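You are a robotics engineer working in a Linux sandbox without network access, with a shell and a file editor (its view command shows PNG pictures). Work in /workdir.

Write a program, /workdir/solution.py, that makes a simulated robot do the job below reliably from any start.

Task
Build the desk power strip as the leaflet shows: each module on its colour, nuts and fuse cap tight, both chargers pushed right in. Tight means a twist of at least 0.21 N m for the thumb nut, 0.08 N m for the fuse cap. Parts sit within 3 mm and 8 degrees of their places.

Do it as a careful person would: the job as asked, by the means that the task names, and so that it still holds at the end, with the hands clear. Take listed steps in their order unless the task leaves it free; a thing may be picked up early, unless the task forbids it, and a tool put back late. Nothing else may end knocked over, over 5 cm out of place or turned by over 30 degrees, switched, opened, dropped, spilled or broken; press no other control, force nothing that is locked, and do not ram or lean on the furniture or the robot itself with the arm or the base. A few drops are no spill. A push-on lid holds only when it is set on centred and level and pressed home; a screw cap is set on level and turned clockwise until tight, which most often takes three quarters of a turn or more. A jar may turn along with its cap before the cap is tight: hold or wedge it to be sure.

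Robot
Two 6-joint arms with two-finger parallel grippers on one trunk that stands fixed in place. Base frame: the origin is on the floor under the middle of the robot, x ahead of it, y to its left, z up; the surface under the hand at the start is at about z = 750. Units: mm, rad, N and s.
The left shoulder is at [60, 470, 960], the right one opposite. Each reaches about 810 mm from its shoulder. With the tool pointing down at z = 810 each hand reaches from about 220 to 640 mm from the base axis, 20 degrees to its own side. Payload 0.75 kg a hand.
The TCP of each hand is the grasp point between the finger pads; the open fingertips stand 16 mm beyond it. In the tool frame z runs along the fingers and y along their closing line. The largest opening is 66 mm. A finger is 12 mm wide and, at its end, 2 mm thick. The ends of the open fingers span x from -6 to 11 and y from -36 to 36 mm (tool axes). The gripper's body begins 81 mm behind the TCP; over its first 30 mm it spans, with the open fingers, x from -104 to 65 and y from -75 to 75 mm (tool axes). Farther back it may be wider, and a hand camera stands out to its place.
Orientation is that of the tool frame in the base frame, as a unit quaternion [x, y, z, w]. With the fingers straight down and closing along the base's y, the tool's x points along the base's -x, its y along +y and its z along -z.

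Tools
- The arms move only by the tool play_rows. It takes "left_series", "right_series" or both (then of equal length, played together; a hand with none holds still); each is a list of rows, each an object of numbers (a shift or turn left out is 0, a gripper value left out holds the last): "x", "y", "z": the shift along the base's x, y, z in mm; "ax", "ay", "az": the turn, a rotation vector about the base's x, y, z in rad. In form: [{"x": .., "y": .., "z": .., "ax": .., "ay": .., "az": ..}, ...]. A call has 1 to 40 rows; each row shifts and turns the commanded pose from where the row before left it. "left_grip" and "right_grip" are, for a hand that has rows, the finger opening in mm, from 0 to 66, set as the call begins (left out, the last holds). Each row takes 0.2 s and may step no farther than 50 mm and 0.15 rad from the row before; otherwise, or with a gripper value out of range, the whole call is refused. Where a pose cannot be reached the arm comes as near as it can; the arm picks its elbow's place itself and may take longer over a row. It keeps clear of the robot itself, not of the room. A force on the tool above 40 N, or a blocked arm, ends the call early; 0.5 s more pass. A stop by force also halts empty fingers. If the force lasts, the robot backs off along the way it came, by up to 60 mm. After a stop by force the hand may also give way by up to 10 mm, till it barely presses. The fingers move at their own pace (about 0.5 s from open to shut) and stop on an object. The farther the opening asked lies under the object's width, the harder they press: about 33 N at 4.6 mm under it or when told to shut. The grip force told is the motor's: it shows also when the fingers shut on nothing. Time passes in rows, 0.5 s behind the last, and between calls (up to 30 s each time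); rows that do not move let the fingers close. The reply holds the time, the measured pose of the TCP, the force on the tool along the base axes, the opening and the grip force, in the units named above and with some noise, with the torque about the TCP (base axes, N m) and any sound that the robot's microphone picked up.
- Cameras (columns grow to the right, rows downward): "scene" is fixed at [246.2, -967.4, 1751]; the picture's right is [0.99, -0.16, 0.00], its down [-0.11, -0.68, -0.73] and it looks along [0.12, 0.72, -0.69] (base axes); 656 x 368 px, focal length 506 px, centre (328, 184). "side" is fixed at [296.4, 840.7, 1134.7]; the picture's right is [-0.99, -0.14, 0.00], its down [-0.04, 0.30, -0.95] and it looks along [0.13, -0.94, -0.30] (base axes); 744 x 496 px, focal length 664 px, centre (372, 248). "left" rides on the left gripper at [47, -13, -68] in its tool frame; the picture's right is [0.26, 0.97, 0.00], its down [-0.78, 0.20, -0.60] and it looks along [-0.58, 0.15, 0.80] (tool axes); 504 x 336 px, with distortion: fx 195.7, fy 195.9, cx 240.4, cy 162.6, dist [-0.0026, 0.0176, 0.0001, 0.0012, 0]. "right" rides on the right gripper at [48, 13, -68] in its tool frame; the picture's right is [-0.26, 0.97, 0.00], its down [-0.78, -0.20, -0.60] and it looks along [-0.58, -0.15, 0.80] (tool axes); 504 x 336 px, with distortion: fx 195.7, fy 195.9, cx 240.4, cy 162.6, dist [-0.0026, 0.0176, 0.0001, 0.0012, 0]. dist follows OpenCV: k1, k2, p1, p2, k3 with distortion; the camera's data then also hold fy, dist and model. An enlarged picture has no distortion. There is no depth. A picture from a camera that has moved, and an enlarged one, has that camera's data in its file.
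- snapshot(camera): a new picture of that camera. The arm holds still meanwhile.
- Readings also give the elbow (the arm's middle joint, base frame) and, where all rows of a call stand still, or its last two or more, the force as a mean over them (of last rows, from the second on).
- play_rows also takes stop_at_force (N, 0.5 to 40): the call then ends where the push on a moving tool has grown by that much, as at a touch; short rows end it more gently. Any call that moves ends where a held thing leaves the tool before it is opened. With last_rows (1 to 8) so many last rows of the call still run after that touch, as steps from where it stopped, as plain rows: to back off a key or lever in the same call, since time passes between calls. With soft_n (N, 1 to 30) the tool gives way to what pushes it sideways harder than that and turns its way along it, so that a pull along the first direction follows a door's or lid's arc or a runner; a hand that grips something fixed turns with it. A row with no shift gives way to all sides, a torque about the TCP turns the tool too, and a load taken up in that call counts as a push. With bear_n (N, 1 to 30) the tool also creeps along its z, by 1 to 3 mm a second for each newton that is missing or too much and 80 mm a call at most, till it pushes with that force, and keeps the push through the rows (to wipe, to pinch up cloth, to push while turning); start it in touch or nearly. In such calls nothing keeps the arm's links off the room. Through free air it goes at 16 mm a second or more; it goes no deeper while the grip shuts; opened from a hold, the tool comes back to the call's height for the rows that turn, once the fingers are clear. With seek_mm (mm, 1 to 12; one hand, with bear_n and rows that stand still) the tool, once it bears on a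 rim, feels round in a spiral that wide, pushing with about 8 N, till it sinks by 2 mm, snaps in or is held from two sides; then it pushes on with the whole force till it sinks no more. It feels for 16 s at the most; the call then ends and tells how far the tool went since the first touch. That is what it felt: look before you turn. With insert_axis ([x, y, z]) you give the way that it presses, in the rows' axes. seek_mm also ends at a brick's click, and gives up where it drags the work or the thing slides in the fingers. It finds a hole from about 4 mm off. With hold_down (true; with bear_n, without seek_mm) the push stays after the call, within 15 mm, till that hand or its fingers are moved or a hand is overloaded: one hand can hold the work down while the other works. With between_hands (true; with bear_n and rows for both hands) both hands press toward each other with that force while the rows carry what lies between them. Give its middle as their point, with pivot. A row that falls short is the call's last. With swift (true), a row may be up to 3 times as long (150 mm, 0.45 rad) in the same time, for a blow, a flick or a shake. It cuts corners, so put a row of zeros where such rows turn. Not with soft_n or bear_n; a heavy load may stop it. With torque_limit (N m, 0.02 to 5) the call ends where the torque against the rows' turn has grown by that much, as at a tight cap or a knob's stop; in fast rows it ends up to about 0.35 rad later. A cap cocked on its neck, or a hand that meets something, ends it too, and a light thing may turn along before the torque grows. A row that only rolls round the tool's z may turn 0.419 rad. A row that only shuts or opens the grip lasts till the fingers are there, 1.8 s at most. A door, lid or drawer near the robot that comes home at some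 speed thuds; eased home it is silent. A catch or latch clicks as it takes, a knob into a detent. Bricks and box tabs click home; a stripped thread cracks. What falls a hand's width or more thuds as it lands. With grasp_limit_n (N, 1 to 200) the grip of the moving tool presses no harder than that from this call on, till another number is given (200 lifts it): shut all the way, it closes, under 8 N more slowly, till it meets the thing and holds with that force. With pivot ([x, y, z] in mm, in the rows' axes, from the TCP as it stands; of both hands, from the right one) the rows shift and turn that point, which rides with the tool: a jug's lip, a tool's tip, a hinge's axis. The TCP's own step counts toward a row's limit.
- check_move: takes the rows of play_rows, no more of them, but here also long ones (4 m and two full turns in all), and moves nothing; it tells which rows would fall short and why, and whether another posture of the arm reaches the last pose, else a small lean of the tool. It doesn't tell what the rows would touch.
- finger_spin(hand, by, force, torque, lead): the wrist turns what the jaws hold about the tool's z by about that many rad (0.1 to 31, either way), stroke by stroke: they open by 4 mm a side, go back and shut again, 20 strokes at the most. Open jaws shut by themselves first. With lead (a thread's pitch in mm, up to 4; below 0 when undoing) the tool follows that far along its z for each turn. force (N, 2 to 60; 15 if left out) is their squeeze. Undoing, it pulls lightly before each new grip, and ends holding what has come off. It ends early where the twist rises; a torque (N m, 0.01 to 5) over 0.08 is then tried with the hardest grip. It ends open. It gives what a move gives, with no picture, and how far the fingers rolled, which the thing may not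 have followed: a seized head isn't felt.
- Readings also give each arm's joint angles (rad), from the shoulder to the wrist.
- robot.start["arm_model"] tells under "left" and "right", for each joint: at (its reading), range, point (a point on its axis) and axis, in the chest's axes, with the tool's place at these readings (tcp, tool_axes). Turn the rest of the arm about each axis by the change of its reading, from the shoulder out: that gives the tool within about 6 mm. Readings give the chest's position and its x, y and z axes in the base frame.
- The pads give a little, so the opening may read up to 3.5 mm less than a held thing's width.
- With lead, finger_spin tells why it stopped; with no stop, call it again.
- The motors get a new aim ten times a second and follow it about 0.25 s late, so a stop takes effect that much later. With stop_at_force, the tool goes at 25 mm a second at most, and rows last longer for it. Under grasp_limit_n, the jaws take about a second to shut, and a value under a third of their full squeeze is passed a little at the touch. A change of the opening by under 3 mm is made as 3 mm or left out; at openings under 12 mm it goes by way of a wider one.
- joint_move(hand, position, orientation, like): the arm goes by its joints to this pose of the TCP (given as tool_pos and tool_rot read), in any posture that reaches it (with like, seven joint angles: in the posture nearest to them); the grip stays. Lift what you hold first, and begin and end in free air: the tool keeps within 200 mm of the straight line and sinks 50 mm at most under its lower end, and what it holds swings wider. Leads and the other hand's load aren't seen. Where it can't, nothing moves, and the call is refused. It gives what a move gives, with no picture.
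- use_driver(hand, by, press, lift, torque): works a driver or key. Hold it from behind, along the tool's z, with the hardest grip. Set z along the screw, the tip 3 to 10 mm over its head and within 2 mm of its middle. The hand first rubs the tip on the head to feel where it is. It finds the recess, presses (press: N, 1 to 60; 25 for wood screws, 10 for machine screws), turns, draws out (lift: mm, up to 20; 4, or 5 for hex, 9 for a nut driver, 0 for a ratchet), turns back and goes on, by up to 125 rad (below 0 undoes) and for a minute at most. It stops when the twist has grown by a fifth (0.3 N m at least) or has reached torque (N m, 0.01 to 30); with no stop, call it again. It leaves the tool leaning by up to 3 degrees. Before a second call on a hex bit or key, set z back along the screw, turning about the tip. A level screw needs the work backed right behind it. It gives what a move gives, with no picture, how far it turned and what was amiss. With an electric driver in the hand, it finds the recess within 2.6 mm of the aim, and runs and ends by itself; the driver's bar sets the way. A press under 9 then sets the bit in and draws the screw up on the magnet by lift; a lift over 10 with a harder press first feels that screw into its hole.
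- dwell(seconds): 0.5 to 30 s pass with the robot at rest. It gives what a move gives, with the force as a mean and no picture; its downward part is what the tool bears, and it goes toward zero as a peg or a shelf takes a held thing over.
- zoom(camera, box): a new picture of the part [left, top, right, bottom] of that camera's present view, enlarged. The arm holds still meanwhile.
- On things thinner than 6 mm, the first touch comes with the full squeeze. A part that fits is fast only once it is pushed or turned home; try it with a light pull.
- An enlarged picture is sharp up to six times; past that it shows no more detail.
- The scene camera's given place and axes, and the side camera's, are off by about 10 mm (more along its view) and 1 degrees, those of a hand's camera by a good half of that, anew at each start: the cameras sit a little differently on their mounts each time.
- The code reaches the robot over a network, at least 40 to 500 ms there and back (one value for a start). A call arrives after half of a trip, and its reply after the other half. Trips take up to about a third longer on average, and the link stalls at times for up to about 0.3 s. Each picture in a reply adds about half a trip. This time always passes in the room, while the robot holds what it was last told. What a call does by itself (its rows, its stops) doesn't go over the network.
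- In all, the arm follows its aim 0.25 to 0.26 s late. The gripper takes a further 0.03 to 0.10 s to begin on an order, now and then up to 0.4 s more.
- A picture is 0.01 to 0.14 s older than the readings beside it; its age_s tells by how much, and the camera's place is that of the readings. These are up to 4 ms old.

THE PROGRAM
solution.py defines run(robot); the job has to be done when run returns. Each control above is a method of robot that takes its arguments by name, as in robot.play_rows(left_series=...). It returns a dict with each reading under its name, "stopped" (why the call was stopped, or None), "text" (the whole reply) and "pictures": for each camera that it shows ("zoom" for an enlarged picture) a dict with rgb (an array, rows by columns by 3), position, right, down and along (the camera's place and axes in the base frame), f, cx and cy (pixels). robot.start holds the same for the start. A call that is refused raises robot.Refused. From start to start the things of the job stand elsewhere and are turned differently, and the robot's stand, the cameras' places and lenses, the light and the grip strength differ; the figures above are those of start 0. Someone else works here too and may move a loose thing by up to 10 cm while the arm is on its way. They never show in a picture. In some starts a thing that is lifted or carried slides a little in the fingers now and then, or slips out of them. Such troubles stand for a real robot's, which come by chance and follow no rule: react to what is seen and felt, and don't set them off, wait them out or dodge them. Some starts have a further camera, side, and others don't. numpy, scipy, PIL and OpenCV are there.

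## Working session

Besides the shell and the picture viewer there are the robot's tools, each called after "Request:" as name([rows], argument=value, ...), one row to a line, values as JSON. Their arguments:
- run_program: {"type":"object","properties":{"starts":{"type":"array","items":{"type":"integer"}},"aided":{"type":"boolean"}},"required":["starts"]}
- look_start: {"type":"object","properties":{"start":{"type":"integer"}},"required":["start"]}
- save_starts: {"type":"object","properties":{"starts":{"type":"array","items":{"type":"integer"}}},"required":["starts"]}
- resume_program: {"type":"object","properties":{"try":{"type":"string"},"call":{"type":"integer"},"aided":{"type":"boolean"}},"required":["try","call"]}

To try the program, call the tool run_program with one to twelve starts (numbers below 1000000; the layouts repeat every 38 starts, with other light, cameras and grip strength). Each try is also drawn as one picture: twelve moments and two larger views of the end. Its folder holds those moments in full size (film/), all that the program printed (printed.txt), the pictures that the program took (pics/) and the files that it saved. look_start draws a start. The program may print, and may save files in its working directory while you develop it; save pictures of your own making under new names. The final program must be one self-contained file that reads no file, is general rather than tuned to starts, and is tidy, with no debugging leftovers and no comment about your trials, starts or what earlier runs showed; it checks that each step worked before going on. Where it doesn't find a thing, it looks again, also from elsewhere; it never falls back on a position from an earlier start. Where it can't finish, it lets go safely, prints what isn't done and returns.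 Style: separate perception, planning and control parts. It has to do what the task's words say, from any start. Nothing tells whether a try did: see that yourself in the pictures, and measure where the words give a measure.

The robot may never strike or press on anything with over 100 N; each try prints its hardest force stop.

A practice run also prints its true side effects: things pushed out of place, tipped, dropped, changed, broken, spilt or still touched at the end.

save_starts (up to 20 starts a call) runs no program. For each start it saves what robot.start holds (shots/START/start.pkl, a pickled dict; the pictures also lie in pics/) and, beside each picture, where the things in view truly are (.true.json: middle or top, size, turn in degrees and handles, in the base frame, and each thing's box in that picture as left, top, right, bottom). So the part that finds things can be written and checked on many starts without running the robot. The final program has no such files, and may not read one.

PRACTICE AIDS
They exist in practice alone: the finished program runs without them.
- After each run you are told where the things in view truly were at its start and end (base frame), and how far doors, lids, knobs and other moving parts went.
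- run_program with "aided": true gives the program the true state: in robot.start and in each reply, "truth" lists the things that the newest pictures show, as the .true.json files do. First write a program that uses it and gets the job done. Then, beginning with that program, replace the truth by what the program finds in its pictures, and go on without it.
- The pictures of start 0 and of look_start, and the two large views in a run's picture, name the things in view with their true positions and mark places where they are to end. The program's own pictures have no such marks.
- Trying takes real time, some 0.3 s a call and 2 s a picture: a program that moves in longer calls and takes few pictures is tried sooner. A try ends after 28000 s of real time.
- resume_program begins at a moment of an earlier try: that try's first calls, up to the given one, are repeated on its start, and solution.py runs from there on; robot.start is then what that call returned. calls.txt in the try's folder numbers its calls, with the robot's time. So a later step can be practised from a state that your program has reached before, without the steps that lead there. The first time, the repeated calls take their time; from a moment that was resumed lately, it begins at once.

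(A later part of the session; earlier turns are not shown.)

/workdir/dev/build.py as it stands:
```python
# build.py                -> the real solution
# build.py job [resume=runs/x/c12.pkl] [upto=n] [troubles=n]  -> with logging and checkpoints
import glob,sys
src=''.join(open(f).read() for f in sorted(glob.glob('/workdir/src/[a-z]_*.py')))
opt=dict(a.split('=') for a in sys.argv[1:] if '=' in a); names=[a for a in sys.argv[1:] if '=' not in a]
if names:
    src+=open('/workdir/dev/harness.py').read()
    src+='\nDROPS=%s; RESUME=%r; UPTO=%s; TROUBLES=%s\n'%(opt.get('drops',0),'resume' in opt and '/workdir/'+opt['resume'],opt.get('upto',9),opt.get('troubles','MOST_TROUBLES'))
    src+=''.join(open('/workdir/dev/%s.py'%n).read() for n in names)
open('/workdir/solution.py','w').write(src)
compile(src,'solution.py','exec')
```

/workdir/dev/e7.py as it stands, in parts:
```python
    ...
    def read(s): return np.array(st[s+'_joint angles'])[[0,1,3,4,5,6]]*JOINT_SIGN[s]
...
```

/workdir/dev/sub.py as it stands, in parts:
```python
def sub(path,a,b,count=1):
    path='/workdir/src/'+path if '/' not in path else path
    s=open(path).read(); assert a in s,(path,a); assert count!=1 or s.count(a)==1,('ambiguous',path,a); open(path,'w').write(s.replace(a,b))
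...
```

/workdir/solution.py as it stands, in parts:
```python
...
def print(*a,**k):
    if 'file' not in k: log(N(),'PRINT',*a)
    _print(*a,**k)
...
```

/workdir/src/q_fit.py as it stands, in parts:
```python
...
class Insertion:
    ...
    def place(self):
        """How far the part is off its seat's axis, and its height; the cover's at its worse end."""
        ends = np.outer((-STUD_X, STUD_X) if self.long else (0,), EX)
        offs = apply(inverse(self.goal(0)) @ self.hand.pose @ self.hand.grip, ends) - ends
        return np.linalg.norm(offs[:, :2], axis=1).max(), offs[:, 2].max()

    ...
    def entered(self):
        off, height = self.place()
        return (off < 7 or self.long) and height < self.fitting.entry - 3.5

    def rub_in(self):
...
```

Request:
run_program(starts=[154,165,140])

```text
start 154: the program ran to its end; ended at 1602 s after 817 calls; force stops 0; side effects: none; picture: runs/037_start154/film.png
truly, at the start (base frame, mm): strip housing middle [449.0, -75.0, 788.0], turned -89.0 degrees; fuse module middle [437.0, 188.0, 780.0], turned -14.0 degrees; switch module middle [293.0, -126.0, 774.0], turned -163.0 degrees; socket module middle [482.0, 287.0, 773.0], turned -5.0 degrees; socket module middle [326.0, 70.0, 773.0], turned -81.0 degrees; charging module middle [561.0, 200.0, 773.0], turned -180.0 degrees; network module middle [420.0, 271.0, 773.0], turned -85.0 degrees; cover frame middle [544.0, -77.0, 762.0], turned -89.0 degrees; fuse middle [427.0, -349.0, 772.0], turned -89.0 degrees; thumb nut middle [386.0, 118.0, 764.0], turned -149.0 degrees; phone charger middle [465.0, -364.0, 769.0], turned -23.0 degrees; thumb nut middle [314.0, -203.0, 764.0], turned 175.0 degrees; phone charger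 middle [516.0, -465.0, 769.0], turned -86.0 degrees; fuse cap middle [428.0, -503.0, 763.0], turned -93.0 degrees; green parts board middle [414.0, -79.0, 761.0], turned -89.0 degrees
truly, at the end (base frame, mm): strip housing middle [454.0, -74.0, 788.0], turned -90.0 degrees; fuse module middle [453.0, 63.0, 794.0], turned -90.0 degrees; switch module middle [453.0, 7.0, 788.0], turned 90.0 degrees; socket module middle [454.0, -105.0, 787.0], turned -90.0 degrees; socket module middle [454.0, -49.0, 787.0], turned -90.0 degrees; charging module middle [455.0, -161.0, 787.0], turned 90.0 degrees; network module middle [455.0, -217.0, 787.0], turned 90.0 degrees; cover frame middle [455.0, -77.0, 796.0], turned -90.0 degrees; thumb nut middle [452.0, 117.0, 810.0], turned 131.0 degrees; phone charger middle [454.0, -105.0, 817.0], turned 90.0 degrees; thumb nut middle [455.0, -273.0, 810.0], turned 92.0 degrees; phone charger middle [454.0, -49.0, 817.0], turned -90.0 degrees; fuse cap middle [453.0, 63.0, 823.0], turned -137.0 degrees; paper ball middle [530.0, 711.0, 766.0], turned -90.0 degrees; spray head middle [766.0, -386.0, 884.0], turned -71.0 degrees; spray trigger middle [776.0, -415.0, 960.0], turned to -0.0 degrees (shut 0.0, open 19.0)
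truly, parts that move: spray trigger turns from 0 (shut) to 19 (open) degrees: -0 at the start, -0 to -0 on the way, -0 at the end
Trying again: the socket module is not where it was.
The power strip is built.
calls 817 cpu 88

start 165: the program ran to its end; ended at 1764 s after 827 calls; force stops 1, the hardest at 40 N; side effects: none; picture: runs/037_start165/film.png
truly, at the start (base frame, mm): strip housing middle [545.0, 43.0, 788.0], turned -90.0 degrees; fuse module middle [496.0, 370.0, 780.0], turned -79.0 degrees; switch module middle [352.0, -15.0, 774.0], turned -93.0 degrees; socket module middle [669.0, 388.0, 773.0], turned 49.0 degrees; socket module middle [397.0, 132.0, 773.0], turned 4.0 degrees; charging module middle [605.0, 309.0, 773.0], turned -90.0 degrees; network module middle [558.0, 445.0, 772.0], turned -66.0 degrees; cover frame middle [640.0, 39.0, 762.0], turned -90.0 degrees; fuse middle [521.0, -231.0, 772.0], turned -90.0 degrees; thumb nut middle [409.0, 277.0, 764.0], turned -38.0 degrees; phone charger middle [606.0, -231.0, 785.0], turned -90.0 degrees; thumb nut middle [397.0, -114.0, 764.0], turned -7.0 degrees; phone charger middle [563.0, -377.0, 766.0], turned -90.0 degrees; fuse cap middle [499.0, -318.0, 769.0], turned 110.0 degrees; green parts board middle [510.0, 39.0, 761.0], turned -90.0 degrees
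truly, at the end (base frame, mm): strip housing middle [550.0, 55.0, 788.0], turned -90.0 degrees; fuse module middle [551.0, 191.0, 794.0], turned -90.0 degrees; switch module middle [551.0, 135.0, 788.0], turned -90.0 degrees; socket module middle [550.0, 23.0, 787.0], turned 90.0 degrees; socket module middle [551.0, 79.0, 787.0], turned -90.0 degrees; charging module middle [550.0, -33.0, 787.0], turned 90.0 degrees; network module middle [550.0, -89.0, 787.0], turned 90.0 degrees; cover frame middle [551.0, 50.0, 796.0], turned -90.0 degrees; fuse middle [551.0, 192.0, 820.0], turned 111.0 degrees; thumb nut middle [551.0, 246.0, 810.0], turned -111.0 degrees; phone charger middle [551.0, 23.0, 818.0], turned 90.0 degrees; thumb nut middle [549.0, -144.0, 810.0], turned -77.0 degrees; phone charger middle [552.0, 79.0, 818.0], turned 90.0 degrees; fuse cap middle [551.0, 191.0, 823.0], turned 80.0 degrees; cloth middle [621.0, -685.0, 752.0], its own corners [[491.0, -490.0, 751.0], [540.0, -504.0, 751.0], [845.0, -710.0, 751.0], [831.0, -628.0, 751.0]], 54% lying open
truly, parts that move: spray trigger turns from 0 (shut) to 19 (open) degrees: -0 at the start, -0 to -0 on the way, -0 at the end
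The power strip is built.
calls 827 cpu 91

start 140: the program ran to its end; ended at 1825 s after 831 calls; force stops 0; side effects: none; picture: runs/037_start140/film.png
truly, at the start (base frame, mm): strip housing middle [491.0, 47.0, 788.0], turned -89.0 degrees; fuse module middle [511.0, 305.0, 780.0], turned -73.0 degrees; switch module middle [319.0, -38.0, 774.0], turned 138.0 degrees; socket module middle [630.0, 398.0, 771.0], turned 176.0 degrees; socket module middle [315.0, 141.0, 773.0], turned 48.0 degrees; charging module middle [588.0, 319.0, 773.0], turned 177.0 degrees; network module middle [555.0, 452.0, 772.0], turned -67.0 degrees; cover frame middle [586.0, 45.0, 762.0], turned -89.0 degrees; fuse middle [472.0, -228.0, 772.0], turned -89.0 degrees; thumb nut middle [372.0, 260.0, 764.0], turned -127.0 degrees; phone charger middle [557.0, -225.0, 785.0], turned -89.0 degrees; thumb nut middle [377.0, -121.0, 764.0], turned 91.0 degrees; phone charger middle [570.0, -347.0, 769.0], turned -100.0 degrees; fuse cap middle [486.0, -306.0, 769.0], turned 83.0 degrees; green parts board middle [456.0, 42.0, 761.0], turned -89.0 degrees
truly, at the end (base frame, mm): strip housing middle [493.0, 48.0, 788.0], turned -89.0 degrees; fuse module middle [491.0, 184.0, 794.0], turned -89.0 degrees; switch module middle [492.0, 128.0, 788.0], turned 91.0 degrees; socket module middle [494.0, 16.0, 787.0], turned 91.0 degrees; socket module middle [493.0, 72.0, 787.0], turned 91.0 degrees; charging module middle [495.0, -40.0, 787.0], turned 91.0 degrees; network module middle [496.0, -95.0, 787.0], turned 91.0 degrees; cover frame middle [494.0, 45.0, 796.0], turned -89.0 degrees; fuse middle [491.0, 184.0, 820.0], turned 0.0 degrees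; thumb nut middle [490.0, 239.0, 810.0], turned 174.0 degrees; phone charger middle [495.0, 16.0, 817.0], turned -89.0 degrees; thumb nut middle [497.0, -151.0, 810.0], turned 84.0 degrees; phone charger middle [494.0, 72.0, 818.0], turned -89.0 degrees; fuse cap middle [491.0, 184.0, 823.0], turned 59.0 degrees; cloth middle [571.0, -685.0, 752.0], its own corners [[441.0, -490.0, 751.0], [490.0, -504.0, 751.0], [795.0, -710.0, 751.0], [781.0, -628.0, 751.0]], 54% lying open
truly, parts that move: spray trigger turns from 0 (shut) to 19 (open) degrees: -0 at the start, -0 to -0 on the way, -0 at the end
Trying again: the nut is not in the fingers as it was.
The power strip is built.
calls 831 cpu 107
```

```bash
cd /workdir; for d in 154 165 140; do echo "== $d"; grep -n -E "witness|plugged|PRINT|RUB" runs/037_start$d/dev.txt | cut -c1-130; done; echo; grep -n -B14 -A12 -E "STOP.*(force|40)" runs/037_start165/dev.txt | cut -c1-190 | head -90; grep -E "sight_fitted cap" runs/037_start154/dev.txt
```

```text
== 154
93:125 PRINT Trying again: the socket module is not where it was.
217:295   witness [ 10. 149. 105.]
253:328   witness [  13. -204.  112.]
328:448   witness [-198.   93.   79.]
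407:569   witness [ 16. 157.  88.]
466:630   witness [ -98. -186.  102.]
534:723   witness [  44. -203.  104.]
561:736   plugged True
593:795   witness [-200.   59.   95.]
620:808   plugged True
623:817 PRINT The power strip is built.
== 165
205:262   witness [  -7. -148.   98.]
226:273   RUB
243:297   witness [-26. 209.  94.]
322:420   witness [-252. -117.  125.]
416:575   witness [ -32. -208.   94.]
475:634   witness [-178. -118.   85.]
549:732   witness [ -28. -200.  108.]
578:746   plugged False
580:749   witness [-255.  -35.  156.]
607:762   plugged True
626:803   witness [ -25. -146.  107.]
655:817   plugged True
658:827 PRINT The power strip is built.
== 140
202:266   witness [ -16. -147.  108.]
238:299   witness [-194.   47.  113.]
264:313   witness [ 20. 270. 140.]
270:315 PRINT Trying again: the nut is not in the fingers as it was.
279:338   witness [-197.  -75.   75.]
364:489   witness [-110.  177.   90.]
452:631   witness [-202.  -69.   98.]
510:689   witness [-184. -114.   82.]
570:762   witness [-64. 135. 103.]
597:775   plugged True
616:810   witness [-193.  -60.  117.]
644:823   plugged True
647:831 PRINT The power strip is built.

376-486   shut left 28 26.0 27.2
377-487   STOP stopped in row 15 (left hand): the torque grew by the amount asked; the commanded pose is now the measured one []
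378-487   turned 1.03 z 50.2 tool off [ 0.1  1.1 -2.1  0.3 -0.5 -0. ] open 25.2 twist -0.10
379-491   arrive [ 0.2  0.9 -0.8  0.   0.2  0.4]
380-492   shut left 28 26.5 27.1
381-497   cinch False [-0.01, 0.11, 0.07, 0.09, -0.0] 25.5 26.7
382-501   arrive [ 0.3  0.5  0.1 -0.  -0.3  0.3]
383-502   shut left 28 25.5 27.0
384-504   turned 5.40 z 49.0 tool off [-0.1 -0.2 -0.3  0.2  0.1 -0. ] open 25.2 twist 0.03
385-509   arrive [-0.1 -1.1  0.3 -0.2 -0.1  0.4]
386-510   shut left 28 25.7 27.0
387-512   turned 5.41 z 47.9 tool off [ 0.1  0.1 -0.3 -0.3 -0.1 -0. ] open 25.2 twist 0.03
388-517   arrive [ 1.2  0.9  0.3  0.  -0.1  0. ]
389-518   shut left 28 25.7 26.9
390:519   STOP stopped in row 40 (left hand): the torque grew by the amount asked; the commanded pose is now the measured one []
391-519   turned 4.05 z 47.1 tool off [-0.   0.2  0.1 -0.  -0.7 -0. ] open 25.2 twist -0.20
392-524   sight_strip strip l d [ 0.7  0.5 -0.   0.  -0.1  0.1] sup 0.65 161
393-524   sight_fitted nut l d [-0.5  0.7 -0.3] sup 0.75 133
394-527   arrive [-1.1 -0.4  0.1 -0.1 -0.  -0. ]
395-528   shut left 28 25.2 26.8
396-536   cinch True [0.22, 0.27, 0.3, 0.27, 0.36, 0.33, 0.4, 0.42] 25.2 27.3
397-544   sight_strip strip l d [ 1.2  1.3 -1.4  0.  -0.2 -0. ] sup 0.86 203
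398-544   sight_fitted nut l d [-0.6  0.4 -0. ] sup 0.63 158
399-544   side nut 22 [-195.4   -0.6   47. ]
400-544 PLAN fuse 0 [269  10  16] pick:r0/w6 pass:l85/w6 seat:l10/w6
401-548   sight_loose stood fuse r d [ 3.4  0.4 -0.3  0.2 -0.1 -0. ] sup 0.72 155
402-550   sight_loose stood fuse r d [ 0.1  0.   0.1  0.   0.2 -0. ] sup 0.67 154
--
507-650   sight_load cap l+r d [-0.1 -0.   0.1  1.9  2.6 -0.1] sup 0.76 260
508-650   go 0.0 at [ 0.2  0.6 59.8] [-1.6  0.9  0.2] off 0.6 Fz 0.4
509-651   go -1.0 at [ 0.   0.6 50.8] [-0.4 -0.  -0.1] off 0.6 Fz 6.8
510-655   sight_strip strip l d [-0.7  0.2  1.3  0.  -0.   0. ] sup 0.64 168
511-655   sight_fitted cap l d [ 0.   0.1 -1.2] sup 0.76 194
512-655 SCREW cap left lean 0 5.4 rad
513-661   hold [111.2   1.8  47.5] lean 15 [-1.3, -0.6, 11.8]
514-664   sight_strip strip l d [ 1.6 -0.5 -0.1 -0.1 -0.1 -0.4] sup 0.66 152
515-664   sight_fitted cap l d [-0.1 -0.1 -0.1] sup 0.76 184
516-666   arrive [ 0.7  0.6  1.4  0.2 -0.1 -0. ]
517-667   shut left 26 25.0 27.4
518-669   turned 5.40 z 50.7 tool off [ 0.4 -0.   0.3 -1.1  1.   0. ] open 25.0 twist 0.09
519-674   arrive [ 0.  -0.3 -2.3 -0.   0.1  0.3]
520-675   shut left 26 23.9 27.0
521:676   STOP stopped in row 40 (left hand): the torque grew by the amount asked; the commanded pose is now the measured one []
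522-676   turned 3.97 z 49.0 tool off [-1.8  1.6 -1.6 -2.   0.1  0. ] open 23.9 twist -0.14
523-683   arrive [ 1.   0.4  1.5 -0.2 -0.2  0. ]
524-684   shut left 26 24.7 26.8
525-687   cinch True [0.13, 0.32, 0.4] 24.7 27.2
526-695   sight_strip strip l d [-2.8  1.6  0.5  0.  -0.1  0.2] sup 0.67 200
527-695   sight_fitted cap l d [-0.3 -0.   0.3] sup 0.68 189
528-695   side cap 22 [-140.    -0.3   49.3]
529-695 LOCATE charger
530-695 INSPECT charger
531-701   inspect charger score 0.82 [419.  55.   9.] tilt 83
532-701 ADOPT 0.82 (array([419.,  55.,   9.]), 82)
533-701 PLAN charger 0 [419  55   8] pick:r9/w36 pass:l47/w26 seat:l20/w26
--
565-741   sight_strip strip l d [ 0.1  0.2  0.6 -0.2 -0.  -0.1] sup 0.79 83
566-741   sight_strip socket module l d [0.1 0.  0. ] sup 0.89 20
567-741   sight_strip strip r d [ 0.4  1.3 -0.5  0.1  0.1  0. ] sup 0.74 163
568-741   sight_strip socket module r d [-0.6 -1.3  0.4] sup 0.65 199
569-741   sight_load charger l+r d [-0.1 -0.  -0.6  0.3 -0.4 -0.3] sup 0.79 263
570-741   go 0.0 at [-0.9 -0.4 59.9] [ 0.6  0.2 -0.5] off 1.0 Fz 0.1
571-742   go 52.2 at [ 1.2 -0.4 53.9] [ 0.3 -0.1 -0.2] off 1.3 Fz 1.4
572-743   go 46.2 at [ 1.5  0.7 47.3] [ 0.  -0.2  0.3] off 1.6 Fz 4.3
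573-744   go 40.2 at [ 3.3  3.5 47. ] [ 0.6 -0.6  0.1] off 4.8 Fz 11.7
574-745   STOP stopped in row 4 (left hand): it sank and bears again, or is held from two sides; the commanded pose is now th []
575-745   go -1.0 at [-0.6  5.  38. ] [ 1.3 -0.2  1.2] off 5.0 Fz 0.0
576-746   go -1.0 at [ 0.7  8.2 34.5] [ 1.7 -1.1  0.1] off 8.2 Fz 13.6
577-746   go -2.0 at [ 0.7  8.2 34.5] [ 1.7 -1.1  0.1] off 8.2 Fz 13.6
578-746   plugged False
579:748   STOP stopped in row 3 (left hand): the force on the tool passed its limit at 40 N (the readings are from after the  []
580-749   witness [-255.  -35.  156.]
581-751   sight_strip strip l d [ 1.3 11.1  0.3 -0.  -0.   0.1] sup 0.83 90
582-751   sight_strip socket module l d [0. 0. 0.] sup 0.00 0
583-751   sight_strip strip r d [-0.  -1.3  0.6 -0.   0.1 -0. ] sup 0.61 326
584-751   sight_strip socket module r d [-1.1 -0.2  0.1] sup 0.65 214
585-751   sight_load charger l+r d [-0.4 -0.3  1.7 -1.   8.  -0.2] sup 0.85 262
586-751   go 0.0 at [-0.  10.3 58.9] [-6.5 -1.6  1.6] off 10.3 Fz 0.1
587-752   go 64.2 at [-0.4 -1.2 57.8] [-0.4  0.2  0.3] off 1.3 Fz 1.6
588-754   sight_strip strip l d [-0.3  0.1  0.4 -0.1 -0.1 -0. ] sup 0.79 65
589-754   sight_strip socket module l d [-0.3 -0.1 -0. ] sup 0.86 5
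590-754   sight_strip strip r d [ 0.5 -0.9  0.2  0.   0.  -0. ] sup 0.59 309
591-754   sight_strip socket module r d [-1.1 -0.3  0.2] sup 0.67 209
649   sight_fitted cap l d [ 0.2  0.1 -0.7] sup 0.82 189
658   sight_fitted cap l d [ 0.3 -0.3 -0.2] sup 0.90 188
692   sight_fitted cap l d [-0.3  0.2 -0.6] sup 0.81 186
```

```bash
cd /workdir; sed -n 236,282p runs/037_start140/dev.txt | cut -c1-170; ls runs/037_start140/o | grep -E "^03(0|1)" | tr '\n' ' '
```

```text
296   sight_load nut r d [-0.9  0.5 -0.1 -0.2  0.5  0.1] sup 0.83 108
296 PLAN nut 0 [160 -83  54] seat:r1/w28
299   witness [-194.   47.  113.]
301   sight_strip strip r d [-1.   0.1 -0.3  0.   0.1 -0.2] sup 0.73 135
301   sight_strip stud r d [0.2 0.1 0.2] sup 0.84 38
301   sight_strip strip l d [ 2.5 -0.4  0.1  0.1 -0.   0.1] sup 0.83 90
301   sight_strip stud l d [ 0.3 -0.   0.1] sup 0.93 38
301   sight_load nut r+l d [ 0.   0.1 -0.1  0.2 -0.1  0. ] sup 0.88 206
301   go 0.0 at [-4.1  0.8 98.6] [0.1 0.3 0.4] off 4.2 Fz -0.4
302   go 80.0 at [ 1.2 -1.7 79.5] [ 0.   0.3 -0.1] off 2.0 Fz 2.6
304   sight_strip strip r d [-0.3 -0.3  0.2  0.1  0.2  0. ] sup 0.78 133
304   sight_strip stud r d [-0.1 -0.2  0. ] sup 0.97 6
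304   sight_strip strip l d [ 3.   0.3 -0.4  0.1 -0.1  0.1] sup 0.83 119
304   sight_strip stud l d [ 0.4 -0.   0.1] sup 0.96 38
304   sight_load nut r+l d [-0.2 -0.1  0.3 -0.4  0.2 -0. ] sup 0.86 193
304   go 0.0 at [ 1.  -1.2 78.9] [-0.  -0.2 -0.1] off 1.5 Fz 2.6
305   go 73.0 at [ 1.8 -0.3 72.6] [-0.3 -0.3 -0.1] off 1.9 Fz 1.7
307   sight_strip strip r d [ 0.2  0.5 -0.1 -0.   0.2 -0.1] sup 0.80 126
307   sight_strip stud r d [0. 0. 0.] sup 0.00 0
307   sight_strip strip l d [ 2.8 -0.2 -0.2  0.1 -0.1  0.1] sup 0.84 145
307   sight_strip stud l d [0.4 0.  0.1] sup 0.98 38
307   sight_load nut r+l d [ 0.1  0.1 -0.3  0.3 -0.1  0. ] sup 0.85 189
307   go 0.0 at [ 2.2  0.  73. ] [-0.1 -0.1 -0.1] off 2.2 Fz 1.7
308   go 68.0 at [ 2.2  0.3 66.3] [-0.5 -0.3 -0.2] off 2.2 Fz 1.6
309   go 62.0 at [-1.5  3.7 64.2] [0.7 0.4 0.1] off 4.0 Fz 6.2
310   go 56.0 at [-2.7  5.3 63.5] [1.2 0.8 0.1] off 5.9 Fz 8.6
311   STOP stopped in row 4 (right hand): it sank and bears again, or is held from two sides; the commanded pose is now t []
311   go -1.0 at [-3.4  6.3 56.5] [ 1.3  0.8 -0.4] off 7.1 Fz -0.5
313   witness [ 20. 270. 140.]
315   sight_strip strip r d [0.2 0.1 0.5 0.1 0.  0.2] sup 0.76 216
315   sight_strip stud r d [-0.2 -0.5  0.1] sup 0.94 38
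315   sight_strip strip l d [ 1.8 -0.8 -0.1  0.  -0.3  0.3] sup 0.84 133
315   sight_strip stud l d [ 0.3 -0.3  0.1] sup 0.95 38
315   sight_load nut r+l d [-1.1 -0.5  1.4  0.7 -1.5  0. ] sup 0.32 177
315 PRINT Trying again: the nut is not in the fingers as it was.
317 SET_DOWN 
323 PLAN nut 0 [-219  -78    8] pick:l0/w28 seat:l0/w28
327   sight_loose nut l d [-0.5 -0.   0.1  0.2  0.4 -0. ] sup 0.79 129
329   sight_loose nut l d [-0.3 -0.3  0.5 -0.1  0.4  0.1] sup 0.78 133
331   arrive [ 0.1 -0.7  0.2  0.1  0.   0.3]
332   shut left 28 26.7 26.6
335   sight_load nut l d [-0.1  0.1  0.5 -0.2  0.1  0. ] sup 0.76 114
335 PLAN nut 0 [-217  -77   55] seat:l0/w28
338   witness [-197.  -75.   75.]
340   sight_strip strip l d [-0.1  0.4  0.6  0.   0.   0.2] sup 0.81 147
340   sight_strip stud l d [ 0.1 -0.1  0.1] sup 0.89 38
340   sight_strip strip r d [ 1.1 -0.5  1.3  0.  -0.  -0.1] sup 0.74 255
0300_mstud.jpg 0300_nut2.jpg 0300_strip.jpg 0301_mstud.jpg 0301_nut.jpg 0301_strip.jpg 0303_mstud.jpg 0303_nut2.jpg 0303_strip.jpg 0304_mstud.jpg 0304_nut.jpg 0304_strip.jpg 0306_mstud.jpg 0306_nut2.jpg 0306_strip.jpg 0307_mstud.jpg 0307_nut.jpg 0307_strip.jpg 0314_mstud.jpg 0314_nut2.jpg 0314_strip.jpg 0315_mstud.jpg 0315_nut.jpg 0315_strip.jpg 
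```

```bash
cd /workdir; export OMP_NUM_THREADS=1; cat > /tmp/e4.py <<'EOF'
exec(open('/workdir/dev/sub.py').read())
sub('q_fit.py','''        off, height = self.place()
        return (off < 7 or self.long) and height < self.fitting.entry - 3.5
''','''        """Whether the part has sunk into its seat. Once in, the cover or a charger may drag the strip along."""
        off, height = self.place()
        depth = self.fitting.entry - height
        return depth > 3.5 and off < {"cover": np.inf, "charger": max(7, depth)}.get(self.part.kind, 7)
''')
EOF
python3 /tmp/e4.py; python3 dev/build.py; python3 dev/lint.py | grep -v "unused local"; python3 -c "import solution; print('ok')"; rm -rf __pycache__; rm -rf src_038; cp -r src src_038; cp solution.py solution_038.txt; tail -15 solution.py; diff solution_036.txt solution.py | grep -c '^[<>]'; df -h /workdir | tail -1
```

```text
long lines 0 of 3066
ok
            cell.park(hand)
        except Trouble as trouble:
            print(f"While winding up: {trouble}.")


def run(robot):
    cell = Cell(robot)
    try:
        take_stock(cell, survey(cell))
        build(cell)
    except Trouble as trouble:
        print(f"Giving up: {trouble}.")
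    wind_up(cell)
    left = [part.kind for part in cell.parts if not is_done(part)] if cell.parts else KIT
    print(f"Not done: {', '.join(left)}." if left else "The power strip is built.")
74
/dev/vda        252G   13G   69G  16% /
```

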